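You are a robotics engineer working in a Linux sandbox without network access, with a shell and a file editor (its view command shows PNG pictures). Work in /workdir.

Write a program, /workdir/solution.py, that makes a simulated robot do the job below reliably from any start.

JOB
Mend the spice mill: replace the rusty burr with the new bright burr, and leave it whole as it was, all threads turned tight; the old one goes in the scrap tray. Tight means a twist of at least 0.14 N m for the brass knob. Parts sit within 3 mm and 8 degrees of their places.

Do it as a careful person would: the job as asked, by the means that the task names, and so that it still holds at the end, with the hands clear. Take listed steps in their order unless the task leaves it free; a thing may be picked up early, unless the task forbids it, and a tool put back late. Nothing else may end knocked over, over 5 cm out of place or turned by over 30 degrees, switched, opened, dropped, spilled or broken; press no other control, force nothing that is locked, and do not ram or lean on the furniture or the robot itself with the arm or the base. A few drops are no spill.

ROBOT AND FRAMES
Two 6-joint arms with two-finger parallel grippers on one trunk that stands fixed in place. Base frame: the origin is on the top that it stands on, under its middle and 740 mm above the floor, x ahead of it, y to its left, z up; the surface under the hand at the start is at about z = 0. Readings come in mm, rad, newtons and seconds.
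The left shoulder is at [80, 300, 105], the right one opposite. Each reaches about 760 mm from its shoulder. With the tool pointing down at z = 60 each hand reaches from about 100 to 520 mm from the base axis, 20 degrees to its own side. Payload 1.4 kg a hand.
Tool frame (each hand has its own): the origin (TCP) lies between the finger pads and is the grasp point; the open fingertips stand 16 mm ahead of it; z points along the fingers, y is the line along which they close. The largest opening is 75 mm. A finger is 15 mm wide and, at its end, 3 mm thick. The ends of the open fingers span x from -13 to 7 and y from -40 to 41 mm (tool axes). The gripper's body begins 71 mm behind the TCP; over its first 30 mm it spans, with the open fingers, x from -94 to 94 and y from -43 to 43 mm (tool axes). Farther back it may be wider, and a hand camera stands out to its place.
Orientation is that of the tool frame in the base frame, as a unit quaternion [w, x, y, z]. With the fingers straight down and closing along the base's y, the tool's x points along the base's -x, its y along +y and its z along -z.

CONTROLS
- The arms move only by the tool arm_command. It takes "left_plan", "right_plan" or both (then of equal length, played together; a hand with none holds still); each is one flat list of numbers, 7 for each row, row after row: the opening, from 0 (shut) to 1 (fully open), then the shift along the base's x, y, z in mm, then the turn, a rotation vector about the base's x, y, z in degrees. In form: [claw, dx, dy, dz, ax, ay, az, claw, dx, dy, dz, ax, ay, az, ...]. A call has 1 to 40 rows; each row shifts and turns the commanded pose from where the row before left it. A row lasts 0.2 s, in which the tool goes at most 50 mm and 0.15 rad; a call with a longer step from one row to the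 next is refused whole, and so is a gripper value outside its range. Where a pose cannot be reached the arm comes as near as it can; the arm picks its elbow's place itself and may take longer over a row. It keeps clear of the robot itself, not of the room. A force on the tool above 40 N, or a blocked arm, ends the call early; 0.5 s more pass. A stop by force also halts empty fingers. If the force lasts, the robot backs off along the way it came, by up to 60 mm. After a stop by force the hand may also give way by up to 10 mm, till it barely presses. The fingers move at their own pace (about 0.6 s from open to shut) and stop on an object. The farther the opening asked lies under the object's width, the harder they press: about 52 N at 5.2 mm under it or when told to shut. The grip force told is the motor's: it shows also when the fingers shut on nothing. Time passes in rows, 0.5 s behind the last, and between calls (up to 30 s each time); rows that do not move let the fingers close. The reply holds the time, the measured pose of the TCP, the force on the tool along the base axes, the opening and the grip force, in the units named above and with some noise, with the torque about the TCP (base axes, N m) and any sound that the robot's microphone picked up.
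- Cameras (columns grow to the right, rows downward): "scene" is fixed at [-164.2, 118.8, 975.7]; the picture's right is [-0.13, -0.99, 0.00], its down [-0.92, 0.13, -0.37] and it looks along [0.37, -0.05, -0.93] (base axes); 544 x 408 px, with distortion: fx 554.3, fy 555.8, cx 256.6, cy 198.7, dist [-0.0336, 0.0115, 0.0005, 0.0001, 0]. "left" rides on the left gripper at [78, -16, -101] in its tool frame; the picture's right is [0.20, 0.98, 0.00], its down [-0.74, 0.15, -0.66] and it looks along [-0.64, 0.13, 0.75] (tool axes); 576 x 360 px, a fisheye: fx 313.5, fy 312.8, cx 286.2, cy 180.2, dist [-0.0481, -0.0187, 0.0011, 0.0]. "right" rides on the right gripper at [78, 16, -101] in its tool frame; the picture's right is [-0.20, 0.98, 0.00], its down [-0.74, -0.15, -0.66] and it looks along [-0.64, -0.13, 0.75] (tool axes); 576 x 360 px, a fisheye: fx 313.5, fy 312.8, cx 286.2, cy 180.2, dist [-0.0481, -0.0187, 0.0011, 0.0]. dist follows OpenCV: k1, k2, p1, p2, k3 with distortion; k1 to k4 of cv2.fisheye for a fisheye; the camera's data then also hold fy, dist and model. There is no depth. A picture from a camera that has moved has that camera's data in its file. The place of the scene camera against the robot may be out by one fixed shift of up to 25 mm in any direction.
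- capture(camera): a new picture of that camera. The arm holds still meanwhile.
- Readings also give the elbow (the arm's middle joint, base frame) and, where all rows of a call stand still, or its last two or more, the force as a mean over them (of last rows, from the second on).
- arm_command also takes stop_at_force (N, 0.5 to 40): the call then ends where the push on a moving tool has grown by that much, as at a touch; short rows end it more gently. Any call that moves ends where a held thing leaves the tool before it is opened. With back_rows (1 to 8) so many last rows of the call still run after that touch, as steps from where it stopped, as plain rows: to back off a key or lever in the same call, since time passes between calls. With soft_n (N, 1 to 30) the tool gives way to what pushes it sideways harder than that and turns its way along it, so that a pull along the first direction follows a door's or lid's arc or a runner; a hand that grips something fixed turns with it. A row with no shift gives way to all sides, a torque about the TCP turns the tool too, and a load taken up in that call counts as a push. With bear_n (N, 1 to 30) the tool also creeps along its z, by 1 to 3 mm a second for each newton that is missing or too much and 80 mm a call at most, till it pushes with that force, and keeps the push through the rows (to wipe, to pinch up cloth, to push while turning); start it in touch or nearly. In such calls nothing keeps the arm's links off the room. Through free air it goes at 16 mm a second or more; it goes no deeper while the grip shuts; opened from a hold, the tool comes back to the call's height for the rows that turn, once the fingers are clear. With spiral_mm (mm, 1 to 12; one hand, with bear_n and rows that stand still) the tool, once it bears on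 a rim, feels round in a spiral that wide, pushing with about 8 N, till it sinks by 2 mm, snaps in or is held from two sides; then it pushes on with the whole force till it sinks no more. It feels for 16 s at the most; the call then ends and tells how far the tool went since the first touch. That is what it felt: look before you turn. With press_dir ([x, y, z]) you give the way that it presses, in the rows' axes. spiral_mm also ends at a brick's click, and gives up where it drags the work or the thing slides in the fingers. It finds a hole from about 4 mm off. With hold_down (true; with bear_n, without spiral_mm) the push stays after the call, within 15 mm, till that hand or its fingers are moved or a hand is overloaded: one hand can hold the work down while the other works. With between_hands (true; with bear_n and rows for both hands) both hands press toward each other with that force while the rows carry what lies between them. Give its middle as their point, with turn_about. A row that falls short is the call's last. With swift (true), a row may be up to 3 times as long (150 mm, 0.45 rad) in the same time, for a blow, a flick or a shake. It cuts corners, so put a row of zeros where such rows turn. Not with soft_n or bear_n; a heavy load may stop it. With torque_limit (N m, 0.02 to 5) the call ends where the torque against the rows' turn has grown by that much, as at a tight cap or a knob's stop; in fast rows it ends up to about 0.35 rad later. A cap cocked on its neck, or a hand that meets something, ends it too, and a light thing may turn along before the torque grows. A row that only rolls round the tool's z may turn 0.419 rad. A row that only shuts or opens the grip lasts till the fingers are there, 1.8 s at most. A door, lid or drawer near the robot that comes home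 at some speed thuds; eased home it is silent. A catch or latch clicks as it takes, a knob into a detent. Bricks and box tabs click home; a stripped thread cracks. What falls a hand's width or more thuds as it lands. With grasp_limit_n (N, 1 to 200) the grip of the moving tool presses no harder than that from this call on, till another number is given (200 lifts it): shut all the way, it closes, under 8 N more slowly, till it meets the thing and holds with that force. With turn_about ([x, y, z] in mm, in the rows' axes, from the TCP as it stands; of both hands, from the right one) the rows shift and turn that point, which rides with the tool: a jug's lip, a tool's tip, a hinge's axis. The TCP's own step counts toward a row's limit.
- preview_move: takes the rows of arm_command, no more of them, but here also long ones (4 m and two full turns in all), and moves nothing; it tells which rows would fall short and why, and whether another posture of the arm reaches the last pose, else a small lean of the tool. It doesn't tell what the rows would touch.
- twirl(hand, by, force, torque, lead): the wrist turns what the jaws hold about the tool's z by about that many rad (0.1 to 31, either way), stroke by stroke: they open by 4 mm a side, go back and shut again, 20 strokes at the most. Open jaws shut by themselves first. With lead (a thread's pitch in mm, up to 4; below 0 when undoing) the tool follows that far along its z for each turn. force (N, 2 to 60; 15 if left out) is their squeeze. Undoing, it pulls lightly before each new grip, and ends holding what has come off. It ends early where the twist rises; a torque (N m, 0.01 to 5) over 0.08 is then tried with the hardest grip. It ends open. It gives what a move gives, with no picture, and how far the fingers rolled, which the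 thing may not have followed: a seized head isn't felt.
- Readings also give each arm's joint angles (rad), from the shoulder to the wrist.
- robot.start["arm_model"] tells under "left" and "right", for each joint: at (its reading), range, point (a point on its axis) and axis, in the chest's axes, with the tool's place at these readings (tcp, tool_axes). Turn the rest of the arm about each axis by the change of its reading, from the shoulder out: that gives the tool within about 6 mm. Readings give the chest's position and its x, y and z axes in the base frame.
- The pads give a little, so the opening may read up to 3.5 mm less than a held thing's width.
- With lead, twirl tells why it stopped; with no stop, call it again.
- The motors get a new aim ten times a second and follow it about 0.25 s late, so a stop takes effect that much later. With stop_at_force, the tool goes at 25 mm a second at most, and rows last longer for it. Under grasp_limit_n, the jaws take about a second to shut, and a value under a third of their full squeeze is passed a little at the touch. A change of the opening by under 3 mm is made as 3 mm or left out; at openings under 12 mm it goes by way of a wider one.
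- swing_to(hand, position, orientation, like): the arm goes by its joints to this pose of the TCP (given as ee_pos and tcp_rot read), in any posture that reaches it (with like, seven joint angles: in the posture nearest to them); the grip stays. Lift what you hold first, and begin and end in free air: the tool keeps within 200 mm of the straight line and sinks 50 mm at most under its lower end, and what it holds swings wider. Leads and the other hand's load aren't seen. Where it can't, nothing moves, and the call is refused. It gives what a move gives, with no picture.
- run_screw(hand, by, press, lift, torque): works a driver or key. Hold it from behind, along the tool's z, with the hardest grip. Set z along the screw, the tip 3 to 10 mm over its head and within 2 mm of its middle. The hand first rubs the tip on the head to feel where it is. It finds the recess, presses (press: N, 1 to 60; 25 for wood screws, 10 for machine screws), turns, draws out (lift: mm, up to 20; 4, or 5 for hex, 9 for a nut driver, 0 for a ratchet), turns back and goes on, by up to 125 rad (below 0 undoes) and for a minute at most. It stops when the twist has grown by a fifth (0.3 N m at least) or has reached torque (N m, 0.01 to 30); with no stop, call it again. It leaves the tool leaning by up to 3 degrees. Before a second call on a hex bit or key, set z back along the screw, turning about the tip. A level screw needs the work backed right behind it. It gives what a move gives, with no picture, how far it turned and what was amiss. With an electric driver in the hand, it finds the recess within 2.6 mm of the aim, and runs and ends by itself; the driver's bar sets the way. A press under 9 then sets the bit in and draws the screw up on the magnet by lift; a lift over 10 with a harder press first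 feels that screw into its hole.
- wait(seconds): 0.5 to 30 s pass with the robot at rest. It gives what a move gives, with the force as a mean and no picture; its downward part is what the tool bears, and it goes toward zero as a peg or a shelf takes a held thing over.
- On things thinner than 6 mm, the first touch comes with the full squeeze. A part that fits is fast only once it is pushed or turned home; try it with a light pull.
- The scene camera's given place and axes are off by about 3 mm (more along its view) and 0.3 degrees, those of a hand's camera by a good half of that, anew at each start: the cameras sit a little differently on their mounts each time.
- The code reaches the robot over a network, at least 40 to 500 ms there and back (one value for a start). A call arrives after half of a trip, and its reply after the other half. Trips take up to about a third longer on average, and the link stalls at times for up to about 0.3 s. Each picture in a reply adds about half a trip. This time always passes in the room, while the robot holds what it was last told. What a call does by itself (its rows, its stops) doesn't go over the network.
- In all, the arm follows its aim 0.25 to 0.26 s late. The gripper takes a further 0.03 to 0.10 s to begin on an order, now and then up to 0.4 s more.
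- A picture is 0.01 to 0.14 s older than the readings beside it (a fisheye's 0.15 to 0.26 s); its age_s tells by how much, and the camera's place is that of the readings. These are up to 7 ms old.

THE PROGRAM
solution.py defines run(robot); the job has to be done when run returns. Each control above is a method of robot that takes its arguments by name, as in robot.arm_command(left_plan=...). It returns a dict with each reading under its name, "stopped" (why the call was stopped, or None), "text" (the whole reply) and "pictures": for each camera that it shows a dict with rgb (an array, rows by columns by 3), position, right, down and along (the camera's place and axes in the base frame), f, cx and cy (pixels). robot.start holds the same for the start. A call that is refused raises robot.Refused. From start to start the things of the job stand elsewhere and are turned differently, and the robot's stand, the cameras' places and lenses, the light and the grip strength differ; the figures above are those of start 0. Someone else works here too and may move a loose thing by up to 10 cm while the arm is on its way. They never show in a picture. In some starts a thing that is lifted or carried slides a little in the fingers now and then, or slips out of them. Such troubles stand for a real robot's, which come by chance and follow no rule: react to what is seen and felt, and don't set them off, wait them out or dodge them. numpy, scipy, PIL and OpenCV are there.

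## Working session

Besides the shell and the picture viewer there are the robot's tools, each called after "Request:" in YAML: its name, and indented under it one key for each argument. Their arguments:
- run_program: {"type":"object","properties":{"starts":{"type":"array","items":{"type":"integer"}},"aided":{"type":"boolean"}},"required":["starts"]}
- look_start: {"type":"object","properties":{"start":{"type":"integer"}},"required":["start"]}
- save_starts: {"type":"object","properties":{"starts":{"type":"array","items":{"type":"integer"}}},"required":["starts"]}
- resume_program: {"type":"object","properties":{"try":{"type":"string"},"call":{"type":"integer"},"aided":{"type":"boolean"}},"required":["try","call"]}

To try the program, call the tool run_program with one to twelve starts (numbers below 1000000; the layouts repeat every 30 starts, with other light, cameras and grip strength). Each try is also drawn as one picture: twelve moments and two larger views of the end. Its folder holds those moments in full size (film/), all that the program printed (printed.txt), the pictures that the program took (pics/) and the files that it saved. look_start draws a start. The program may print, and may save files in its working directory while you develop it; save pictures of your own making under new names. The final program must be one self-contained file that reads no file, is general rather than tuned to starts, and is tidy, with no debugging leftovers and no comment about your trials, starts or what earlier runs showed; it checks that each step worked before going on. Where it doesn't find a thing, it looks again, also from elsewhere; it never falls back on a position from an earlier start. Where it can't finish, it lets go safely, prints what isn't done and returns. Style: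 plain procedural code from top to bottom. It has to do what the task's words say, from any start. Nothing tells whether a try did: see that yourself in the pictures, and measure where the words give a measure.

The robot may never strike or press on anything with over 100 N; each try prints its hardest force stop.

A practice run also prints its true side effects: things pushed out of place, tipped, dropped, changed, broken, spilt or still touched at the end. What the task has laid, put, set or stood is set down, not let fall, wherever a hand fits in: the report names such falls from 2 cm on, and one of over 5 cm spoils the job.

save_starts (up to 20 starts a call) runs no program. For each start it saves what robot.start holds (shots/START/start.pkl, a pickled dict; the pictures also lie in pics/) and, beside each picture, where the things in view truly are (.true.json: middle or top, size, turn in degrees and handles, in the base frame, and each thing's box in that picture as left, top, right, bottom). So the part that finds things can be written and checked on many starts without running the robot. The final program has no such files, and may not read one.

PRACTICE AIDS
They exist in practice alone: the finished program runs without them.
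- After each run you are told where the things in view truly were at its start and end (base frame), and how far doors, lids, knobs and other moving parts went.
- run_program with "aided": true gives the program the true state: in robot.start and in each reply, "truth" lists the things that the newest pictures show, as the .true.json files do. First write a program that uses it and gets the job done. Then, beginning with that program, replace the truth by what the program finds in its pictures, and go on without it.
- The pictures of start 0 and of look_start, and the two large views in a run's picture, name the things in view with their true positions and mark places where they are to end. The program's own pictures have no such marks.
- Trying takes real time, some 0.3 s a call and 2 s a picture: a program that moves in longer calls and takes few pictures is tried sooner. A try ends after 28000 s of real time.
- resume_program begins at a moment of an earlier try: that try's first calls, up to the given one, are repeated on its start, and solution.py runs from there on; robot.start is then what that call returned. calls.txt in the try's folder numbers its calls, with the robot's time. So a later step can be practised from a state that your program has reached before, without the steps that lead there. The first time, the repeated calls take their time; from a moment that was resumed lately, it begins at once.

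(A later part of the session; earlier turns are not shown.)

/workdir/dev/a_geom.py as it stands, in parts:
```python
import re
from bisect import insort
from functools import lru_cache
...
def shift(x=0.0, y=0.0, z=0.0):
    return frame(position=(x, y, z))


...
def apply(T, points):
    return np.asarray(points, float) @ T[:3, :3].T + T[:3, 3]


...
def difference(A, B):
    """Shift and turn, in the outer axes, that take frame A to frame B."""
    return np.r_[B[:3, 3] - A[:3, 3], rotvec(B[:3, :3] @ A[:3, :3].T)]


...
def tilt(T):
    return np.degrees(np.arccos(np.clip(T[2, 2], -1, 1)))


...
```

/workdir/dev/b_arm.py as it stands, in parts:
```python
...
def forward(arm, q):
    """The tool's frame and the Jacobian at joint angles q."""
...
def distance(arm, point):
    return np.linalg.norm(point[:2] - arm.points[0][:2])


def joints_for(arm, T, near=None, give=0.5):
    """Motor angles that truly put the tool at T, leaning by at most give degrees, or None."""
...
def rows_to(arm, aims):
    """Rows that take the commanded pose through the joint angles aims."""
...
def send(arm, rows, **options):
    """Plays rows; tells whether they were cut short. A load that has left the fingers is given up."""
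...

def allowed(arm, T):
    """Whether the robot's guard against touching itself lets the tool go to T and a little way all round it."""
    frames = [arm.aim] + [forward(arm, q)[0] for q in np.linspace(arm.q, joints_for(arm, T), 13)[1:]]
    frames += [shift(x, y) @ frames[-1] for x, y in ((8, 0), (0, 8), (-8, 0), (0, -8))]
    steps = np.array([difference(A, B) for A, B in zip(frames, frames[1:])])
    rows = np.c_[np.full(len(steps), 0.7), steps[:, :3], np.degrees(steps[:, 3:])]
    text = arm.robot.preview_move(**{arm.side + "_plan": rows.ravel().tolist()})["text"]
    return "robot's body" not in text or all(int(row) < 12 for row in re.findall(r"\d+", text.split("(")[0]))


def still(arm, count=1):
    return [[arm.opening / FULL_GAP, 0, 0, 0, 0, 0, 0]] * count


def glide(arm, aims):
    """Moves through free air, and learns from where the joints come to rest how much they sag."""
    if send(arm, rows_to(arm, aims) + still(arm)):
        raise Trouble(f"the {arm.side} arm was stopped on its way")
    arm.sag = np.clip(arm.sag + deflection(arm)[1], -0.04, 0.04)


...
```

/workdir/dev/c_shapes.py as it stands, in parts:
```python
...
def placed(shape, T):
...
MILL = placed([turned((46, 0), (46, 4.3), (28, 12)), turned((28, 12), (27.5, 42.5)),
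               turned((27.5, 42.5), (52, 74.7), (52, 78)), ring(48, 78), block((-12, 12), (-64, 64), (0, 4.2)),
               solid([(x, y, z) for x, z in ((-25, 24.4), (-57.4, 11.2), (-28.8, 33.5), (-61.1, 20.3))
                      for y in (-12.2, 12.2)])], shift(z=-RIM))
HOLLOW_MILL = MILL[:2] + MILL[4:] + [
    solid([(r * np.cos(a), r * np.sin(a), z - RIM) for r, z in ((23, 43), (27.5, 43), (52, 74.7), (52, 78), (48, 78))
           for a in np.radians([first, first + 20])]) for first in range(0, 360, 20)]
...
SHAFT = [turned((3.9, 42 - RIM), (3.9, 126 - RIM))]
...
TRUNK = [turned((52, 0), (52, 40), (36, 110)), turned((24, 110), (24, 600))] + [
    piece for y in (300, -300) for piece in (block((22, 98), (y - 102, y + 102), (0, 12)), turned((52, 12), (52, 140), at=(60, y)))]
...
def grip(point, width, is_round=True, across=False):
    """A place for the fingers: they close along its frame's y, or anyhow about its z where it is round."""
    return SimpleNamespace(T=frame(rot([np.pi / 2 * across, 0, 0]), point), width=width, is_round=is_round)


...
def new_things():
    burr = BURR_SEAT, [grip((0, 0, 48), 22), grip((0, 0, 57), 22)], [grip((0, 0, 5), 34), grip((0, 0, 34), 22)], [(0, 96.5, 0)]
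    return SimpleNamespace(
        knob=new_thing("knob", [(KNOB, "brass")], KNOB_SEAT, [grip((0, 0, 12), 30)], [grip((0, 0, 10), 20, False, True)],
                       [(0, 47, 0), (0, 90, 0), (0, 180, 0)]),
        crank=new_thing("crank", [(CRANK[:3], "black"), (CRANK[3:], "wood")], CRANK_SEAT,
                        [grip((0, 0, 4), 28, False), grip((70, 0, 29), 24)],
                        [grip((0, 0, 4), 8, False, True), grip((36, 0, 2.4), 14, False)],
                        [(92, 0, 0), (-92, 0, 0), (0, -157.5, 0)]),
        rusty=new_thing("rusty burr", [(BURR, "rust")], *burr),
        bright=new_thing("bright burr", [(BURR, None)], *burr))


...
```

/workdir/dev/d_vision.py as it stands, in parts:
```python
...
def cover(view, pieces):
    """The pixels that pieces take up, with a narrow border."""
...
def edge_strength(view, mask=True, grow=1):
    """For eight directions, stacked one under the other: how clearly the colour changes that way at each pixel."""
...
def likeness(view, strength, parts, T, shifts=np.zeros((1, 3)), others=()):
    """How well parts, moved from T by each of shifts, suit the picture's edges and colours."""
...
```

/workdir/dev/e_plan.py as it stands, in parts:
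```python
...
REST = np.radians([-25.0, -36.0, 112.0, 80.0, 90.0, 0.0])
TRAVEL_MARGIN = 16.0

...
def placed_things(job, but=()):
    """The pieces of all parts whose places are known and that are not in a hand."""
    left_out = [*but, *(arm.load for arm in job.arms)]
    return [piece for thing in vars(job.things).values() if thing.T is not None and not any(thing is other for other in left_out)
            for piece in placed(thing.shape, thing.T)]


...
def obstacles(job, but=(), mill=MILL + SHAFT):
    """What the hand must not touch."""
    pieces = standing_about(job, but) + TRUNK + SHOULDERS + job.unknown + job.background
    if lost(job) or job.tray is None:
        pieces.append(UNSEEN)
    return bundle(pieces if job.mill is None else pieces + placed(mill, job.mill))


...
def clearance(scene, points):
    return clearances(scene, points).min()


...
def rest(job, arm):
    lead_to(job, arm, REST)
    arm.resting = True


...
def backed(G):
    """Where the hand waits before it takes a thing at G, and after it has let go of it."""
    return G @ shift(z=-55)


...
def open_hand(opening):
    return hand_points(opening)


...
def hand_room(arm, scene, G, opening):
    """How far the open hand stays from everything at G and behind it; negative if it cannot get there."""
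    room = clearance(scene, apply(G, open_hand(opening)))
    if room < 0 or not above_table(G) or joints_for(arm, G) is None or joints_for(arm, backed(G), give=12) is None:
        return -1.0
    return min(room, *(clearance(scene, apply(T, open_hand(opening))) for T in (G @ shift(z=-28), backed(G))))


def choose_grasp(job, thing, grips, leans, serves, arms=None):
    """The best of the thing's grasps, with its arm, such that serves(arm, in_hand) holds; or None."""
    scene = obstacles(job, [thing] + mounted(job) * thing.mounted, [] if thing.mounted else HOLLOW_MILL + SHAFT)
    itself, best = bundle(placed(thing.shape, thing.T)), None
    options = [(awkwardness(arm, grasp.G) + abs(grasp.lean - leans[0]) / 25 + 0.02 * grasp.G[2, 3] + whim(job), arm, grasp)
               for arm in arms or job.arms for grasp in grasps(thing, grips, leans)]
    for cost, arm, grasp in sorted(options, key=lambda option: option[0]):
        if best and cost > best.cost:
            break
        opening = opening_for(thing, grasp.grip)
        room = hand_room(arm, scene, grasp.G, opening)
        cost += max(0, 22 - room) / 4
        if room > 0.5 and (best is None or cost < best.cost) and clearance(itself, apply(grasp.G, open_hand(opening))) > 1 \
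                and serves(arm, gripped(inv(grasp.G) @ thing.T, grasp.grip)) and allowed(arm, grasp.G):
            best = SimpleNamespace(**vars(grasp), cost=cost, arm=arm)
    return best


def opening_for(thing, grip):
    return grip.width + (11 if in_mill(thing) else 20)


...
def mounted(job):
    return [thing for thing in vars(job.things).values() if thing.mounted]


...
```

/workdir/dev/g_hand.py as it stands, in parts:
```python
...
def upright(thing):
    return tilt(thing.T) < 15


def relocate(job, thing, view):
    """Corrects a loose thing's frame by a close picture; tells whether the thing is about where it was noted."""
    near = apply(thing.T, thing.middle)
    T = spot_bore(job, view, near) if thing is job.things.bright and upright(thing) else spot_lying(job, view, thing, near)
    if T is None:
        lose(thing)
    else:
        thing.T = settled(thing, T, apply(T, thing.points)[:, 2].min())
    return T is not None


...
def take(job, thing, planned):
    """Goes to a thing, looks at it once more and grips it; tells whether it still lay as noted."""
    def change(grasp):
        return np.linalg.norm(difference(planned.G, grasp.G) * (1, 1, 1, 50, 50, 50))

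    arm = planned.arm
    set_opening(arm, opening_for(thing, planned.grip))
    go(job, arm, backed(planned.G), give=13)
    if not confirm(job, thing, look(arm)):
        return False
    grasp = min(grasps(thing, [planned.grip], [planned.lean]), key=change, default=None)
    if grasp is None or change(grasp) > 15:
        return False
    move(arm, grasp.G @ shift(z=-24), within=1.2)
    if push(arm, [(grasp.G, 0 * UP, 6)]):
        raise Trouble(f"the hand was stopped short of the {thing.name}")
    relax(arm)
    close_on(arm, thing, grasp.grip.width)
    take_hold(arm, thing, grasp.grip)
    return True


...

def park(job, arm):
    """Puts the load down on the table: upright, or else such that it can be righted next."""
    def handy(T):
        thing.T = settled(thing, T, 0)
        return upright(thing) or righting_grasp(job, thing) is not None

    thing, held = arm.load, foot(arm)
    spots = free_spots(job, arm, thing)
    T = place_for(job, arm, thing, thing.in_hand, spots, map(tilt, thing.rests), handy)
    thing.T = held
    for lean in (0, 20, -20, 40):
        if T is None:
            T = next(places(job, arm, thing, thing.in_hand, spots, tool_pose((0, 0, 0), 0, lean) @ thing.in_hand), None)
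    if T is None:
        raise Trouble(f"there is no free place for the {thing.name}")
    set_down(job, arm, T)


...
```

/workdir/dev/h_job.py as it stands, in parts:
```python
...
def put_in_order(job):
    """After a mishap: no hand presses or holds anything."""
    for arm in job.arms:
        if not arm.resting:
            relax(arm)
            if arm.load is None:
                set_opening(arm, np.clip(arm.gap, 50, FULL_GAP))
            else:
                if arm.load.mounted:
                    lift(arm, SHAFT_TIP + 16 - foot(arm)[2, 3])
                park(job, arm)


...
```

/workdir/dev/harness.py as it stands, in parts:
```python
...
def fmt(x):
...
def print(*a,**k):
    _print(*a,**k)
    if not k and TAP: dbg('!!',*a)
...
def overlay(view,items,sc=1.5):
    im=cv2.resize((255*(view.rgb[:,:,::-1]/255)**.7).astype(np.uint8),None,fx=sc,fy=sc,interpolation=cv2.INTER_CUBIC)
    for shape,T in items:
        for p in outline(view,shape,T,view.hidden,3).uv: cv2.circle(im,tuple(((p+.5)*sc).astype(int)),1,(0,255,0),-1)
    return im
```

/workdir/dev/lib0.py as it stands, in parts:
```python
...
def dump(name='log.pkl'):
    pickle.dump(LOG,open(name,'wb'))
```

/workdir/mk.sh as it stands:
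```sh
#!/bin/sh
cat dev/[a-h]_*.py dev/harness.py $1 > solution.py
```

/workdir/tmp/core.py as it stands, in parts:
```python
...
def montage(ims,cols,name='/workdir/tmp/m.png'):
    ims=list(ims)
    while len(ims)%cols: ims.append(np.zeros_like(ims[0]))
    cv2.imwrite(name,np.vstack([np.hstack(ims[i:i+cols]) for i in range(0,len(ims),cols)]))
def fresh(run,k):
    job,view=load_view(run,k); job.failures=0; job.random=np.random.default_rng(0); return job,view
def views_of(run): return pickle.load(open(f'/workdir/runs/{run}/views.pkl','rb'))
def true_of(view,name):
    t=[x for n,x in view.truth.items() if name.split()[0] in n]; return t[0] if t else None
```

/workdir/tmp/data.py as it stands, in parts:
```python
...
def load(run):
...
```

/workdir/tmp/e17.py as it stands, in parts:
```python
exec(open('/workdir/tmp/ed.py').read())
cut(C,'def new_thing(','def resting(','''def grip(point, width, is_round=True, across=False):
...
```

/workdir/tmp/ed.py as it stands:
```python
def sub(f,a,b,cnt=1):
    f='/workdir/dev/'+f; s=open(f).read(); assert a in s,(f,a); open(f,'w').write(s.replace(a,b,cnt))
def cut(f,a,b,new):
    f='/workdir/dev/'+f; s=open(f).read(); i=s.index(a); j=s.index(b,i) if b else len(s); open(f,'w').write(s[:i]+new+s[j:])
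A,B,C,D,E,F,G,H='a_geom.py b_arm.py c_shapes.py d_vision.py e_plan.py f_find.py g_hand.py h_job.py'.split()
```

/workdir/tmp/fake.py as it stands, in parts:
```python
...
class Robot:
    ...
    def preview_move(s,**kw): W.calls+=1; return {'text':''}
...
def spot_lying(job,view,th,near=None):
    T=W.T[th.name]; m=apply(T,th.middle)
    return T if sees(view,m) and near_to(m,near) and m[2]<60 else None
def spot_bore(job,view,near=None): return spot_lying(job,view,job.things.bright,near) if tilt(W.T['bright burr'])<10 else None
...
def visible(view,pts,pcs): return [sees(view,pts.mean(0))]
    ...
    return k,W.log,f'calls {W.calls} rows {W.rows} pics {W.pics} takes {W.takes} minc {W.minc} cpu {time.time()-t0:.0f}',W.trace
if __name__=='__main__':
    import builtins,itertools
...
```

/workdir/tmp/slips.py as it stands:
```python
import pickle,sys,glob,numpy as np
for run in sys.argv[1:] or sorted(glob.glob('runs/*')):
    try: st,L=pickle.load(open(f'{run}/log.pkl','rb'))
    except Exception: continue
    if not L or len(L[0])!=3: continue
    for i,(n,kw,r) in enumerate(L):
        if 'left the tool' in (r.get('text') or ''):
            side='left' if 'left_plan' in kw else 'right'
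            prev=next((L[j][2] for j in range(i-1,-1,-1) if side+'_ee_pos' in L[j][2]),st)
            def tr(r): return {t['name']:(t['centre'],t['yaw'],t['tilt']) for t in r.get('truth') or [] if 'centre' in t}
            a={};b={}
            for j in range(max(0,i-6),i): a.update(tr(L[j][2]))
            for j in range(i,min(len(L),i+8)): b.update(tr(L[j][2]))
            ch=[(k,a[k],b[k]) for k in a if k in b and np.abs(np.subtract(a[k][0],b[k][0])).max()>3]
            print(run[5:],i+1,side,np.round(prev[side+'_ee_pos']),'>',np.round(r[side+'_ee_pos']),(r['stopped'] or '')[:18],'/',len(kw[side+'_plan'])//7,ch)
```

```bash
cd /workdir && python3 - <<'E'
exec(open('tmp/ed.py').read())
sub(A,'import re\n','')
cut(B,'def allowed(arm, T):','def still(arm','''def preview(arm, path):
    """What the robot says against a joint path."""
    frames = [arm.aim] + [forward(arm, q + arm.sag)[0] for q in path]
    steps = np.array([difference(A, B) for A, B in zip(frames, frames[1:])])
    rows = np.c_[np.ones(len(steps)), steps[:, :3], np.degrees(steps[:, 3:])]
    return arm.robot.preview_move(**{arm.side + "_plan": rows.ravel().tolist()})["text"]


''')
sub(E,'''def choose_grasp(''','''def allowed(job, arm, G):
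    """Whether the robot's guard against touching itself lets the hand come down to G, with a little room to spare."""
    way_back = [shift(x, y, -6) @ G for x, y in ((6, 0), (0, 6), (-6, 0), (0, -6))] + [G, backed(G), shift(z=50) @ backed(G)]
    path = [q for q in (joints_for(arm, T, give=60) for T in way_back[::-1]) if q is not None]
    objection = preview(arm, [*np.linspace(arm.q, path[0], 9)[1:-1], *path])
    makes_room = not all(other.resting for other in job.arms if other is not arm)
    return "robot's body" not in objection and (makes_room or "other arm" not in objection)


def choose_grasp(''')
sub(E,'and allowed(arm, grasp.G):','and (thing.mounted or allowed(job, arm, grasp.G)):')
sub(G,'''    T = spot_bore(job, view, near) if thing is job.things.bright and upright(thing) else spot_lying(job, view, thing, near)
''','''    T = spot_bore(job, view, near) if thing is job.things.bright and upright(thing) else None
    if T is None:
        T = spot_lying(job, view, thing, near)
''')
sub(C,'[grip((0, 0, 5), 34), grip((0, 0, 34), 22)]','[grip((0, 0, 5), 34), grip((0, 0, 34), 22), grip((0, 0, 78), 18)]')
sub(H,'''                park(job, arm)


def gather''','''                park(job, arm)
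            rest(job, arm)


def gather''')
sub(H,'"""After a mishap: no hand presses or holds anything."""','"""After a mishap: both hands are empty and at rest."""')
E
./mk.sh
```

```text
(no output)
```

Request:
run_program:
  starts: [38,68,98]
  aided: true

```text
start 38: the program ran to its end; ended at 1618 s after 907 calls; force stops 0; side effects: none; picture: runs/037_start38/film.png
truly, at the start (base frame, mm): bright burr middle [34.0, 164.0, 36.0], turned -96.0 degrees; mill crank middle [185.0, 45.0, 123.0], turned -90.0 degrees; brass knob middle [185.0, 80.0, 124.0], turned -90.0 degrees; rusty burr middle [185.0, 80.0, 78.0], turned -90.0 degrees; scrap tray top [190.0, -120.0, 4.0], turned -90.0 degrees; mill leaflet middle [532.0, 197.0, 133.0], turned -85.0 degrees; scrap tray middle [190.0, -120.0, 13.0], turned -90.0 degrees
truly, at the end (base frame, mm): bright burr middle [185.0, 80.0, 78.0], turned -90.0 degrees; mill crank middle [186.0, 45.0, 123.0], turned -90.0 degrees; brass knob middle [185.0, 80.0, 124.0], turned -75.0 degrees; rusty burr middle [193.0, -122.0, 40.0], turned -42.0 degrees; scrap tray top [190.0, -120.0, 4.0], turned -90.0 degrees; scrap tray middle [190.0, -120.0, 13.0], turned -90.0 degrees; mill leaflet middle [532.0, 197.0, 133.0], turned -85.0 degrees
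fit_burr: the hand was stopped short of the bright burr
fit_burr: the right arm was stopped on its way
fit_burr: the right arm was stopped on its way
fit_crank: the crank slipped out of the fingers
fit_crank: the fingers did not close on the crank
The mill is mended.

start 68: the program ran to its end; ended at 626 s after 286 calls; force stops 0; side effects: none; picture: runs/037_start68/film.png
truly, at the start (base frame, mm): bright burr middle [34.0, 164.0, 36.0], turned -96.0 degrees; mill crank middle [185.0, 45.0, 123.0], turned -90.0 degrees; brass knob middle [185.0, 80.0, 124.0], turned -90.0 degrees; rusty burr middle [185.0, 80.0, 78.0], turned -90.0 degrees; scrap tray top [190.0, -120.0, 4.0], turned -90.0 degrees; mill leaflet middle [532.0, 197.0, 133.0], turned -85.0 degrees; scrap tray middle [190.0, -120.0, 13.0], turned -90.0 degrees
truly, at the end (base frame, mm): bright burr middle [34.0, 164.0, 36.0], turned -96.0 degrees; mill crank middle [321.0, 92.0, 21.0], turned -65.0 degrees; brass knob middle [272.0, 183.0, 10.0], turned -123.0 degrees; rusty burr middle [195.0, -119.0, 40.0], turned -39.0 degrees; scrap tray top [190.0, -120.0, 4.0], turned -90.0 degrees; scrap tray middle [190.0, -120.0, 13.0], turned -90.0 degrees; mill leaflet middle [532.0, 197.0, 133.0], turned -85.0 degrees
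fit_burr: the right arm was stopped on its way
fit_burr: the right arm was stopped on its way
fit_burr: the right arm was stopped on its way
fit_burr: the right arm was stopped on its way
fit_burr: the right arm was stopped on its way
fit_burr: the right arm was stopped on its way
fit_burr: the right arm was stopped on its way
fit_burr: the right arm was stopped on its way
withdraw: the right arm was stopped on its way
withdraw: the right arm was stopped on its way
withdraw: the right arm was stopped on its way
withdraw: the right arm was stopped on its way
withdraw: the right arm was stopped on its way
withdraw: the right arm was stopped on its way
withdraw: the right arm was stopped on its way
withdraw: the right arm was stopped on its way
Not done: fit_burr, fit_crank, fit_knob, inspect_mill, inspect_tray

start 98: the program ran to its end; ended at 1237 s after 793 calls; force stops 0; side effects: none; picture: runs/037_start98/film.png
truly, at the start (base frame, mm): bright burr middle [34.0, 164.0, 36.0], turned -96.0 degrees; mill crank middle [185.0, 45.0, 123.0], turned -90.0 degrees; brass knob middle [185.0, 80.0, 124.0], turned -90.0 degrees; rusty burr middle [185.0, 80.0, 78.0], turned -90.0 degrees; scrap tray top [190.0, -120.0, 4.0], turned -90.0 degrees; mill leaflet middle [532.0, 197.0, 133.0], turned -85.0 degrees; scrap tray middle [190.0, -120.0, 13.0], turned -90.0 degrees
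truly, at the end (base frame, mm): bright burr middle [185.0, 80.0, 78.0], turned 89.0 degrees; mill crank middle [185.0, 45.0, 123.0], turned -92.0 degrees; brass knob middle [185.0, 80.0, 124.0], turned -132.0 degrees; rusty burr middle [191.0, -121.0, 40.0], turned -42.0 degrees; scrap tray top [190.0, -120.0, 4.0], turned -90.0 degrees; scrap tray middle [190.0, -120.0, 13.0], turned -90.0 degrees; mill leaflet middle [532.0, 197.0, 133.0], turned -85.0 degrees
fit_burr: the right arm was stopped on its way
fit_burr: the right arm was stopped on its way
fit_burr: the right arm was stopped on its way
fit_crank: the crank slipped out of the fingers
The mill is mended.
```

```bash
cd /workdir && for r in 38 68; do sed -n '/== fit_burr/,/== fit_crank/p' runs/037_start$r/dbg.txt | cut -c1-150 | head -32; done
```

```text
== fit_burr at call 176
#237 choose_grasp(bright burr ( ) (18 12 24 30) <lambda> None) = right c5.3 [ 53 159  48] [165.  18.] TRUE [34.0, 164.0, 36.0] y-96.0 t0
#237 t511 > take(bright burr right c5.3 [ 53 159  48] [165.  18.])
  #242 spot_bore(view30 [ 52.84 158.66  35.75]) = <38.3 165.9 1.8 y-5.8 t0.3> 
 #242 relocate(bright burr view30) = True TRUE [34.0, 164.0, 36.0] y-96.0 t0
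#242 < take = False TRUE [34.0, 164.0, 36.0] y-96.0 t0
#246 choose_grasp(bright burr ( ) (18 12 24 30) <lambda> None) = left c5.2 [ 38 166  50] [-15.  24.] TRUE [34.0, 164.0, 36.0] y-96.0 t0
#246 t554 > take(bright burr left c5.2 [ 38 166  50] [-15.  24.])
  #251 spot_bore(view31 [ 38.31 165.77  37.47]) = <53.1 158.2 -0.0 y-8.6 t0.9> 
 #251 relocate(bright burr view31) = True TRUE [34.0, 164.0, 36.0] y-96.0 t0
#251 < take = False TRUE [34.0, 164.0, 36.0] y-96.0 t0
#306 choose_grasp(bright burr ( ) (18 12 24 30) <lambda> None) = right c6.1 [ 53 159  57] [165.  18.] TRUE [34.0, 164.0, 36.0] y-96.0 t0
#306 t576 > take(bright burr right c6.1 [ 53 159  57] [165.  18.])
  #311 spot_bore(view32 [ 53.29 158.74  35.45]) = <44.3 163.5 4.0 y-7.2 t0.8> 
 #311 relocate(bright burr view32) = True TRUE [34.0, 164.0, 36.0] y-96.0 t0
 #315 take TROUBLE the hand was stopped short of the bright burr
!! fit_burr: the hand was stopped short of the bright burr
#315 t625 > put_in_order()
 #318 put_in_order TROUBLE the right arm was stopped on its way
!! fit_burr: the right arm was stopped on its way
#318 t629 > put_in_order()
 #321 put_in_order TROUBLE the right arm was stopped on its way
!! fit_burr: the right arm was stopped on its way
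#321 t632 > put_in_order()
#426 choose_grasp(bright burr ( ) (18 12 24 30) <lambda> None) = None TRUE [34.0, 164.0, 36.0] y-96.0 t0
#426 t645 > rearrange(bright burr)
 #593 choose_grasp(bright burr ( ) (0 15 -15 30) <lambda>) = None TRUE [34.0, 164.0, 36.0] y-96.0 t0
 #596 choose_grasp(bright burr (  ) (0 15 -15 30) <lambda>) = left c2.8 [ 44 163  82] [-90.  -0.] TRUE [34.0, 164.0, 36.0] y-96.0 t0
 #596 t645 > take(bright burr left c2.8 [ 44 163  82] [-90.  -0.])
   #599 spot_bore(view33 [ 43.79 163.45  39.5 ]) = <52.1 164.1 -0.7 y71.4 t0.6> 
  #599 relocate(bright burr view33) = True TRUE [34.0, 164.0, 36.0] y-96.0 t0
 #604 < take = True TRUE [35.0, 164.0, 37.0] y-96.0 t2
== fit_burr at call 178
#237 choose_grasp(bright burr ( ) (18 12 24 30) <lambda> None) = right c5.4 [ 52 159  48] [165.  18.] TRUE [34.0, 164.0, 36.0] y-96.0 t0
#237 t515 > take(bright burr right c5.4 [ 52 159  48] [165.  18.])
  #242 spot_bore(view32 [ 51.84 159.4   35.75]) = <39.6 165.7 1.8 y81.0 t0.4> 
 #242 relocate(bright burr view32) = True TRUE [34.0, 164.0, 36.0] y-96.0 t0
 #243 take TROUBLE the right arm was stopped on its way
!! fit_burr: the right arm was stopped on its way
#243 t567 > put_in_order()
 #246 put_in_order TROUBLE the right arm was stopped on its way
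!! fit_burr: the right arm was stopped on its way
#246 t572 > put_in_order()
 #249 put_in_order TROUBLE the right arm was stopped on its way
!! fit_burr: the right arm was stopped on its way
#249 t576 > put_in_order()
 #252 put_in_order TROUBLE the right arm was stopped on its way
!! fit_burr: the right arm was stopped on its way
#252 t580 > put_in_order()
 #255 put_in_order TROUBLE the right arm was stopped on its way
!! fit_burr: the right arm was stopped on its way
#255 t584 > put_in_order()
 #258 put_in_order TROUBLE the right arm was stopped on its way
!! fit_burr: the right arm was stopped on its way
#258 t588 > put_in_order()
 #261 put_in_order TROUBLE the right arm was stopped on its way
!! fit_burr: the right arm was stopped on its way
#261 t592 > put_in_order()
 #264 put_in_order TROUBLE the right arm was stopped on its way
!! fit_burr: the right arm was stopped on its way
== withdraw at call 264
!! withdraw: the right arm was stopped on its way
#265 t597 > put_in_order()
 #268 put_in_order TROUBLE the right arm was stopped on its way
```

```bash
cd /workdir && sed -n '/== fit_crank/,/== fit_knob/p' runs/037_start38/dbg.txt | cut -c1-170 | head -34; python3 tmp/slips.py runs/037_* runs/033_start59 | cut -c1-200
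```

```text
== fit_crank at call 654
#655 choose_grasp(crank ( ) (0 10 20 30) <lambda> None) = left c1.9 [321 107  14] [-71.8  10. ] TRUE [323.0, 91.0, 21.0] y-68.0 t0
#655 t859 > take(crank left c1.9 [321 107  14] [-71.8  10. ])
  #658 spot_lying(view41 crank [332.82  72.18  17.41]) = None TRUE [374.0, 18.0, 21.0] y-63.0 t0 score 0.43 [0.43 0.36 0.37 0.28]
 #658 relocate(crank view41) = False TRUE [374.0, 18.0, 21.0] y-63.0 t0
#658 < take = False TRUE [374.0, 18.0, 21.0] y-63.0 t0
#658 t867 > find(crank)
 #661 spot_lying(view42 crank None) = <365.3 30.3 -3.4 y-67.5 t1.0> TRUE [374.0, 18.0, 21.0] y-63.0 t0 score 0.72 [0.72 0.49 0.45 0.57]
 #665 spot_lying(view43 crank [388.59 -26.86   0.  ]) = <364.2 31.0 -3.0 y-65.7 t0.7> TRUE [374.0, 18.0, 21.0] y-63.0 t0 score 0.84 [0.84 0.45 0.44 0.55]
#666 choose_grasp(crank ( ) (0 10 20 30) <lambda> None) = left c2.5 [362  35  18] [-65.7  20. ] TRUE [374.0, 18.0, 21.0] y-63.0 t0
#666 t897 > take(crank left c2.5 [362  35  18] [-65.7  20. ])
  #670 spot_lying(view44 crank [378.09  -0.16  20.5 ]) = <364.5 27.0 -3.0 y-67.5 t0.8> TRUE [374.0, 18.0, 21.0] y-63.0 t0 score 0.80 [0.8  0.39 0.41 0.51]
 #670 relocate(crank view44) = True TRUE [374.0, 18.0, 21.0] y-63.0 t0
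#676 < take = True TRUE [374.0, 18.0, 21.0] y-63.0 t0
   #678 STOP stopped in row 6 (left hand): the held thing left the tool; the commanded pose is now the measured one
!! fit_crank: the crank slipped out of the fingers
#678 t928 > put_in_order()
#681 t936 > find(crank)
 #684 spot_lying(view45 crank None) = <243.3 -134.1 15.2 y95.0 t91.0> TRUE [366.0, 66.0, 15.0] y-78.0 t79 score 0.52 [0.38 0.52 0.47 0.45]
 #687 spot_lying(view46 crank [259.74 -70.46   0.  ]) = <239.2 -139.5 16.6 y91.8 t87.5> TRUE [366.0, 66.0, 15.0] y-78.0 t79 score 0.45 [0.35 0.45 0.38 0.37]
#687 t962 > rearrange(crank)
 #689 choose_grasp(crank ( ) (44 38 32 -34) rights) = right c6.7 [268 -69  17] [  1.7 -28. ] TRUE [366.0, 66.0, 15.0] y-78.0 t79
 #689 t962 > take(crank right c6.7 [268 -69  17] [  1.7 -28. ])
   #692 spot_lying(view47 crank [ 258.65 -104.98   13.97]) = <237.7 -138.7 14.9 y92.9 t91.0> TRUE [366.0, 66.0, 15.0] y-78.0 t79 score 0.55 [0.45 0.51 0.55 0.44]
  #692 relocate(crank view47) = True TRUE [366.0, 66.0, 15.0] y-78.0 t79
  #699 take TROUBLE the fingers did not close on the crank
 #699 rearrange TROUBLE the fingers did not close on the crank
!! fit_crank: the fingers did not close on the crank
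#699 t986 > put_in_order()
#702 t994 > find(crank)
 #705 spot_lying(view48 crank None) = <141.4 -147.5 18.8 y85.5 t94.2> TRUE [366.0, 66.0, 15.0] y-78.0 t79 score 0.68 [0.43 0.68 0.58 0.43]
 #707 spot_lying(view49 crank [167.95 -87.39   0.  ]) = <163.5 -68.5 17.1 y-1.8 t94.0> TRUE [366.0, 66.0, 15.0] y-78.0 t79 score 0.58 [0.4  0.58 0.49 0.4 ]
 #709 spot_lying(view50 crank [224.78 -92.34   0.  ]) = <248.0 -150.6 17.9 y90.7 t91.2> TRUE [366.0, 66.0, 15.0] y-78.0 t79 score 0.58 [0.33 0.57 0.58 0.4 ]
 #711 spot_lying(view51 crank [225.42 -88.84   0.  ]) = <251.2 -161.6 20.4 y85.5 t92.3> TRUE [366.0, 66.0, 15.0] y-78.0 t79 score 0.53 [0.49 0.47 0.53 0.47]
037_start38 678 left [357.  64.  35.] > [303.  64. 142.] stopped in row 6 ( / 12 [('mill crank', ([371.0, 19.0, 38.0], -63.0, 1), ([366.0, 66.0, 15.0], -78.0, 79))]
037_start98 644 left [311. 133.  37.] > [314. 132. 144.] stopped in row 5 ( / 12 [('mill crank', ([323.0, 90.0, 41.0], -67.0, 1), ([318.0, 113.0, 21.0], -68.0, 0))]
033_start59 111 left [240.  24. 168.] > [277. 151. 195.] stopped in row 18  / 28 [('brass knob', ([239.0, 28.0, 153.0], -62.0, 1), ([441.0, 114.0, 10.0], -118.0, 0))]
```

```bash
cd /workdir && sed -n '/== fit_crank/,/== fit_knob/p' runs/037_start38/dbg.txt | cut -c1-170 | sed -n 35,62p; cat > tmp/c13.py <<'E'
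exec(open('/workdir/tmp/core.py').read())
ims=[]
for k in map(int,sys.argv[3:]):
    job,v=fresh(sys.argv[1],k); th=getattr(job.things,sys.argv[2]); th.T=None; t=true_of(v,sys.argv[2])
    T=spot_lying(job,v,th,None); print(k,fmt(T),t['centre'],t['tilt'],np.array(job.scores))
    ims.append(overlay(v,[] if T is None else [(th.shape,T)],1.1))
montage(ims,2)
E
python3 tmp/c13.py 037_start38 crank 45 46 48 52
```

```text
#711 t1022 > rearrange(crank)
 #711 choose_grasp(crank ( ) (44 38 32 -34) rights) = None TRUE [366.0, 66.0, 15.0] y-78.0 t79
 #711 choose_grasp(crank ( ) (0 15 -15 30) <lambda>) = None TRUE [366.0, 66.0, 15.0] y-78.0 t79
 #711 choose_grasp(crank ( ) (0 15 -15 30) <lambda>) = None TRUE [366.0, 66.0, 15.0] y-78.0 t79
 #711 t1022 > shove(crank)
   #714 spot_lying(view52 crank [ 233.42 -126.14   17.35]) = <243.8 -112.0 17.5 y-94.8 t93.9> TRUE [366.0, 66.0, 15.0] y-78.0 t79 score 0.67 [0.39 0.67 0.56 0.4 ]
  #714 relocate(crank view52) = True TRUE [366.0, 66.0, 15.0] y-78.0 t79
#714 t1037 > rearrange(crank)
 #714 choose_grasp(crank ( ) (44 38 32 -34) rights) = None TRUE [366.0, 66.0, 15.0] y-78.0 t79
 #715 choose_grasp(crank ( ) (0 15 -15 30) <lambda>) = right c6.1 [ 209 -179   19] [-4.7 -0. ] TRUE [366.0, 66.0, 15.0] y-78.0 t79
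 #715 t1037 > take(crank right c6.1 [ 209 -179   19] [-4.7 -0. ])
   #718 spot_lying(view53 crank [ 220.6  -144.13   17.52]) = None TRUE [366.0, 66.0, 15.0] y-78.0 t79 score 0.25 [0.19 0.24 0.25 0.22]
  #718 relocate(crank view53) = False TRUE [366.0, 66.0, 15.0] y-78.0 t79
 #718 < take = False TRUE [366.0, 66.0, 15.0] y-78.0 t79
#718 t1045 > find(crank)
 #721 spot_lying(view54 crank None) = <239.2 -166.7 15.8 y87.9 t95.5> TRUE [366.0, 66.0, 15.0] y-78.0 t79 score 0.68 [0.49 0.68 0.66 0.56]
 #723 spot_lying(view55 crank [ 263.2  -105.58    0.  ]) = <250.6 -158.1 24.3 y84.9 t94.2> TRUE [366.0, 66.0, 15.0] y-78.0 t79 score 0.52 [0.46 0.51 0.52 0.44]
 #725 spot_lying(view56 crank [234.42 -94.41   0.  ]) = <172.9 -68.2 19.6 y-1.8 t92.1> TRUE [366.0, 66.0, 15.0] y-78.0 t79 score 0.53 [0.29 0.53 0.44 0.28]
 #727 spot_lying(view57 crank [234.18 -92.02   0.  ]) = <238.9 -150.2 14.8 y91.2 t86.3> TRUE [366.0, 66.0, 15.0] y-78.0 t79 score 0.50 [0.45 0.5  0.45 0.47]
 #729 spot_lying(view58 crank None) = <386.8 78.4 17.0 y-80.3 t91.1> TRUE [366.0, 66.0, 15.0] y-78.0 t79 score 0.68 [0.46 0.68 0.56 0.52]
 #733 spot_lying(view59 crank [375.69  13.68   0.  ]) = <388.8 83.1 13.7 y-82.1 t85.4> TRUE [366.0, 66.0, 15.0] y-78.0 t79 score 0.80 [0.42 0.8  0.43 0.5 ]
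#733 t1101 > rearrange(crank)
 #734 choose_grasp(crank ( ) (44 38 32 -34) rights) = right c7.8 [366   9  18] [ 8.1 32. ] TRUE [366.0, 66.0, 15.0] y-78.0 t79
 #734 t1101 > take(crank right c7.8 [366   9  18] [ 8.1 32. ])
   #738 spot_lying(view60 crank [373.24  46.59  12.72]) = <385.2 85.8 13.8 y-80.4 t86.4> TRUE [366.0, 66.0, 15.0] y-78.0 t79 score 0.70 [0.4  0.7  0.58 0.51]
  #738 relocate(crank view60) = True TRUE [366.0, 66.0, 15.0] y-78.0 t79
 #746 < take = True TRUE [366.0, 65.0, 15.0] y-77.0 t80
 #747 t1134 > set_down(right <337.9 41.0 4.2 y-133.7 t16.0>)
45 <243.3 -134.1 15.2 y95.0 t91.0> [366.0, 66.0, 15.0] 79 [0.38 0.52 0.47 0.45]
46 <248.4 -107.2 18.6 y-88.7 t94.1> [366.0, 66.0, 15.0] 79 [0.44 0.74 0.61 0.51]
48 <141.4 -147.5 18.8 y85.5 t94.2> [366.0, 66.0, 15.0] 79 [0.43 0.68 0.58 0.43]
52 <243.8 -112.0 17.5 y-94.8 t93.9> [366.0, 66.0, 15.0] 79 [0.41 0.67 0.58 0.47]
```

View /workdir/tmp/m.png

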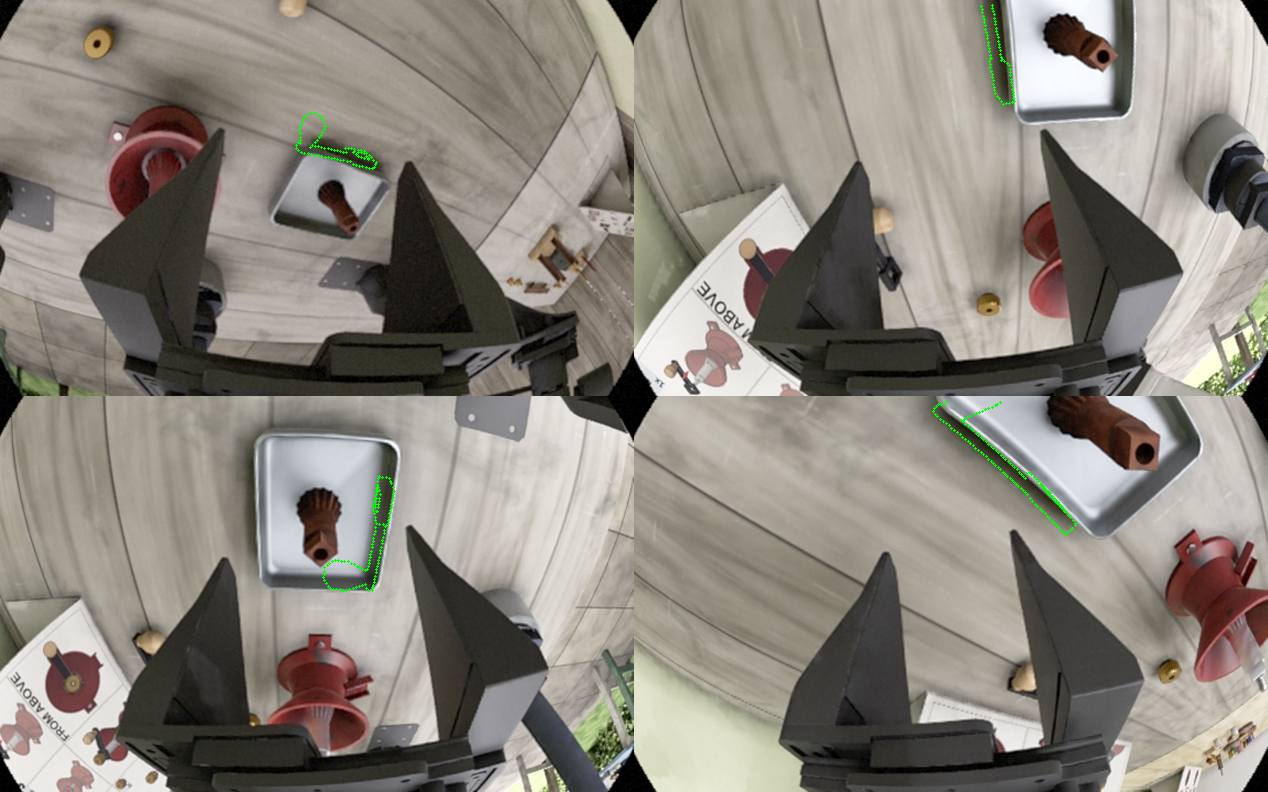

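```bash
cd /workdir && python3 - <<'E'
exec(open('tmp/ed.py').read())
sub(B,'''    if send(arm, rows_to(arm, aims) + still(arm)):
        raise''','''    way = np.array([arm.q, *aims])
    if send(arm, rows_to(arm, aims) + still(arm)):
        send(arm, rows_to(arm, way[:np.argmin(np.abs(way - arm.q).max(1)) + 1][::-1]) + still(arm))
        raise''')
sub(B,'''"""Moves through free air, and learns from where the joints come to rest how much they sag."""''','''"""Moves through free air, or back again if it is stopped; learns from where the joints come to rest how they sag."""''')
sub(E,'''    room = clearance(scene, apply(G, open_hand(opening)))
    if room < 0 or''','''    room = min(clearance(scene, apply(G, open_hand(opening))), distance(arm, G[:3, 3] * (1, -1, 1)) - OTHER_ARMS_ROOM)
    if room < 0 or''')
sub(E,'TRAVEL_MARGIN = 16.0','TRAVEL_MARGIN, OTHER_ARMS_ROOM = 16.0, 185.0')
sub(E,'''def choose_grasp(''','''def grasp_room(job, arm, thing, grasp):
    scene = obstacles(job, [thing] + mounted(job) * thing.mounted, [] if thing.mounted else HOLLOW_MILL + SHAFT)
    return hand_room(arm, scene, grasp.G, opening_for(thing, grasp.grip))


def choose_grasp(''') if 0 else None
sub(G,'''    if grasp is None or change(grasp) > 15:
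        return False
''','''    if grasp is None or change(grasp) > 15 or not (thing.mounted or allowed(job, arm, grasp.G)):
        return False
''')
E
cat > tmp/c14.py <<'E'
# statistics of spot_lying in search mode
exec(open('/workdir/tmp/core.py').read())
from multiprocessing import Pool
def one(a):
    run,k,name=a
    try: job,v=fresh(run,k)
    except Exception: return None
    th=getattr(job.things,name); t=true_of(v,name)
    if job.mill is None or job.tray is None or t is None or v.arm.load is not None: return None
    th.T=None; T=spot_lying(job,v,th,None)
    if T is None: return run,k,name,None
    known=placed(MILL+SHAFT,job.mill)+TRUNK+placed_things(job,[th]); fine=edge_strength(v,~cover(v,known))
    ps=[likeness(v,fine,[p],T,others=known+v.hidden+[q for o in th.parts if o is not p for q in placed(o[0],T)])[0] for p in th.parts]
    return run,k,name,np.linalg.norm(apply(T,th.middle)-t['centre'])<32,job.score,np.array(ps),np.mean(visible(v,apply(T,th.points),known)),apply(T,th.middle).round(),round(tilt(T))
if __name__=='__main__':
    rng=np.random.default_rng(0); jobs=[]
    for d in sorted(glob.glob('runs/029_*')+glob.glob('runs/031_*')+glob.glob('runs/037_*38')):
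        run=d.split('/')[1]; V=views_of(run)
        for name in sys.argv[2:]:
            ks=[k for k in range(14,len(V))]; jobs+=[(run,int(k),name) for k in rng.choice(ks,min(len(ks),int(sys.argv[1])),replace=False)]
    R=[r for r in Pool(2).map(one,jobs) if r]; pickle.dump(R,open('tmp/c14.pkl','wb'))
    for name in sys.argv[2:]:
        S=[r for r in R if r[2]==name]; print(name,len(S),'none',sum(r[3] is None for r in S))
        G=[r for r in S if r[3]]; print(' true',len(G),'score',np.percentile([r[4] for r in G],[0,10,25,50]).round(2),'worst part',np.percentile([r[5].min() for r in G],[0,10,25,50]).round(2),'vis',np.percentile([r[6] for r in G],[0,10,25,50]).round(2))
        for r in S:
            if r[3] is not None and not r[3]: print('  false',r[0],r[1],round(r[4],2),r[5],round(r[6],2),r[7],r[8])
E
OMP_NUM_THREADS=1 timeout 570 python3 tmp/c14.py 8 crank 2>&1 | tail -50
```

```text
  false 029_start22 40 0.51 [0.51 0.  ] 0.14 [321. -37.  14.] 91
  false 029_start22 18 0.46 [0.49 0.21] 0.98 [ 232. -120.   15.] 94
  false 029_start22 36 0.51 [0.51 0.  ] 0.14 [298. -76.  14.] 91
  false 029_start23 15 0.52 [0.67 0.02] 1.0 [340. -82.  14.] 94
  false 029_start23 38 0.57 [0.73 0.02] 1.0 [343. -89.  13.] 93
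  false 029_start24 15 0.59 [0.66 0.  ] 0.4 [353. -38.  15.] 90
  false 029_start25 15 0.54 [0.54 0.  ] 0.98 [140. -42.  11.] 158
  false 029_start25 38 0.53 [0.6  0.01] 0.49 [243. -11.  15.] 92
  false 029_start25 24 0.57 [0.68 0.12] 1.0 [155.  -1.  13.] 160
  false 031_start27 31 0.48 [0.52 0.03] 0.53 [296. 286.   9.] 156
  false 031_start27 20 0.53 [0.6  0.06] 0.43 [163. -13.  17.] 91
  false 031_start28 17 0.55 [0.71 0.13] 1.0 [233. -99.  18.] 89
  false 031_start28 38 0.65 [0.72 0.03] 0.32 [ 232. -113.   14.] 94
  false 031_start28 32 0.48 [0.54 0.11] 0.98 [ 122. -124.   14.] 91
  false 031_start28 29 0.55 [0.64 0.01] 0.18 [195. -76.  15.] 98
  false 031_start31 39 0.46 [0.52 0.  ] 0.52 [ 295. -208.   11.] 158
  false 031_start31 44 0.7 [0.7 0. ] 0.13 [ 356. -111.   20.] 90
  false 031_start31 43 0.58 [0.61 0.23] 0.65 [ 332. -120.   18.] 93
  false 031_start31 31 0.5 [0.55 0.25] 0.97 [ 334. -119.   16.] 93
  false 031_start32 34 0.67 [0.67 0.  ] 0.15 [248. -72.  18.] 91
  false 031_start32 19 0.65 [0.65 0.  ] 0.16 [251. -70.  17.] 92
  false 031_start33 31 0.59 [0.72 0.17] 0.99 [167. -79.  14.] 96
  false 031_start33 40 0.49 [0.49 0.  ] 0.12 [297. -29.  15.] 91
  false 031_start33 44 0.68 [0.68 0.  ] 0.13 [151. -98.  17.] 94
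  false 031_start33 14 0.53 [0.57 0.13] 0.48 [149. -94.  16.] 93
  false 031_start33 41 0.71 [0.79 0.  ] 0.36 [173. -73.  17.] 93
  false 031_start34 44 0.68 [0.68 0.  ] 0.14 [ 112. -142.   13.] 90
  false 031_start34 20 0.49 [0.49 0.  ] 0.99 [ 127. -142.   21.] 1
  false 031_start34 24 0.5 [0.62 0.18] 1.0 [148. -85.  21.] 92
  false 031_start34 41 0.64 [0.8  0.01] 0.72 [152. -81.  19.] 94
  false 031_start34 23 0.61 [0.74 0.17] 0.99 [149. -86.  20.] 89
  false 031_start35 25 0.6 [0.75 0.11] 1.0 [242.   6.  18.] 90
  false 031_start35 42 0.49 [0.54 0.22] 0.87 [294. -27.  17.] 92
  false 031_start35 36 0.54 [0.56 0.  ] 0.22 [297.  43.  17.] 91
  false 031_start37 35 0.55 [0.59 0.  ] 0.35 [ 163. -211.   13.] 89
  false 031_start37 18 0.62 [0.72 0.12] 0.89 [ 136. -136.   19.] 92
  false 031_start37 14 0.58 [0.7  0.15] 1.0 [ 137. -162.   21.] 89
  false 031_start37 41 0.59 [0.73 0.1 ] 1.0 [ 137. -151.   17.] 91
  false 031_start38 19 0.62 [0.62 0.  ] 0.11 [222. -86.  17.] 92
  false 031_start38 17 0.53 [0.65 0.09] 1.0 [ 225. -121.   19.] 89
  false 031_start39 23 0.59 [0.72 0.17] 1.0 [138. -96.  19.] 90
  false 031_start39 27 0.52 [0.62 0.08] 0.97 [138. -72.  13.] 157
  false 031_start42 38 0.62 [0.71 0.01] 0.57 [ 220. -214.   19.] 90
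  false 031_start42 43 0.52 [0.59 0.23] 0.98 [ 245. -169.   16.] 93
  false 031_start42 24 0.57 [0.57 0.  ] 0.51 [  18. -100.   19.] 1
  false 031_start48 46 0.6 [0.66 0.19] 0.59 [ 168. -155.   19.] 90
  false 031_start48 15 0.55 [0.64 0.16] 1.0 [ 228. -132.   18.] 90
  false 031_start48 27 0.58 [0.68 0.  ] 0.19 [180. -71.  14.] 98
  false 037_start38 55 0.55 [0.55 0.  ] 0.13 [269. -89.  15.] 91
  false 037_start38 73 0.77 [0.77 0.  ] 0.13 [229. -99.  16.] 95
```

```bash
cd /workdir && python3 - <<'E'
import pickle,numpy as np
np.set_printoptions(suppress=True,precision=2,linewidth=200)
R=pickle.load(open('tmp/c14.pkl','rb'))
G=[r for r in R if r[3]]; F=[r for r in R if r[3] is not None and not r[3]]
print(len(R),len(G),len(F),'false worst',np.sort([r[5].min() for r in F])[-6:])
for r in sorted(G,key=lambda r:r[5].min())[:14]: print(r[0],r[1],round(r[4],2),r[5],round(r[6],2),r[7],r[8])
E
cp tmp/c14.pkl tmp/c14_crank.pkl; OMP_NUM_THREADS=1 timeout 570 python3 tmp/c14.py 4 knob rusty bright 2>&1 | tail -40
```

```text
134 23 64 false worst [0.22 0.23 0.23 0.23 0.25 0.3 ]
029_start17 31 0.68 [0.71 0.  ] 0.13 [111.  16.  22.] 0
029_start23 24 0.65 [0.65 0.  ] 0.13 [118. -60.   5.] 159
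031_start35 26 0.66 [0.66 0.  ] 0.6 [381. 192.  20.] 1
029_start25 32 0.78 [0.82 0.01] 0.15 [372. 373.  17.] 1
031_start31 24 0.85 [0.85 0.34] 0.14 [ 235. -309.   17.] 2
031_start35 32 0.78 [0.81 0.44] 1.0 [383. 193.  16.] 1
031_start32 22 0.54 [0.49 0.57] 1.0 [138. 119.  22.] 2
029_start17 28 0.75 [0.76 0.51] 1.0 [101.  15.  19.] 0
031_start37 31 0.81 [0.82 0.52] 1.0 [ 238. -281.   22.] 1
029_start23 28 0.81 [0.84 0.53] 1.0 [110. -55.  19.] 1
031_start31 32 0.65 [0.54 0.54] 0.94 [ 234. -307.   19.] 0
029_start19 25 0.76 [0.74 0.54] 0.94 [382. 291.  21.] 0
029_start11 22 0.84 [0.87 0.56] 1.0 [112. 124.  22.] 0
031_start38 24 0.84 [0.87 0.57] 1.0 [305. 296.  17.] 1
knob 59 none 30
 true 20 score [0.52 0.7  0.78 0.85] worst part [0.52 0.7  0.78 0.85] vis [0.37 0.54 0.96 1.  ]
  false 029_start21 43 0.61 [0.61] 0.95 [120. -20.  15.] 48
  false 029_start23 15 0.59 [0.59] 0.52 [152. -29.  15.] 89
  false 029_start23 38 0.52 [0.52] 0.95 [142. -39.  14.] 48
  false 029_start24 43 0.72 [0.72] 0.51 [326. -19.  15.] 90
  false 029_start25 15 0.58 [0.58] 0.2 [160.  24.  10.] 180
  false 031_start32 40 0.65 [0.65] 0.19 [331.  43.   8.] 179
  false 031_start33 20 0.54 [0.54] 1.0 [510.  66.  14.] 46
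  false 031_start37 15 0.7 [0.7] 0.34 [259. -89.  15.] 89
  false 031_start39 57 0.65 [0.65] 0.89 [ 84. -26.  14.] 50
rusty 69 none 46
 true 22 score [0.51 0.63 0.64 0.69] worst part [0.51 0.63 0.64 0.69] vis [0.31 0.8  1.   1.  ]
  false 029_start17 35 0.49 [0.49] 0.49 [ 223. -134.   39.] 1
bright 66 none 52
 true 9 score [0.64 0.67 0.67 0.69] worst part [0.64 0.67 0.67 0.69] vis [0.9  0.97 1.   1.  ]
  false 029_start19 53 0.77 [0.77] 1.0 [ 249. -123.   38.] 1
  false 029_start22 51 0.78 [0.78] 1.0 [ 253. -176.   38.] 1
  false 029_start23 44 0.87 [0.87] 1.0 [ 273. -111.   37.] 1
  false 031_start37 44 0.82 [0.82] 1.0 [ 181. -143.   38.] 1
  false 031_start48 47 0.83 [0.83] 1.0 [ 197. -113.   38.] 1
```

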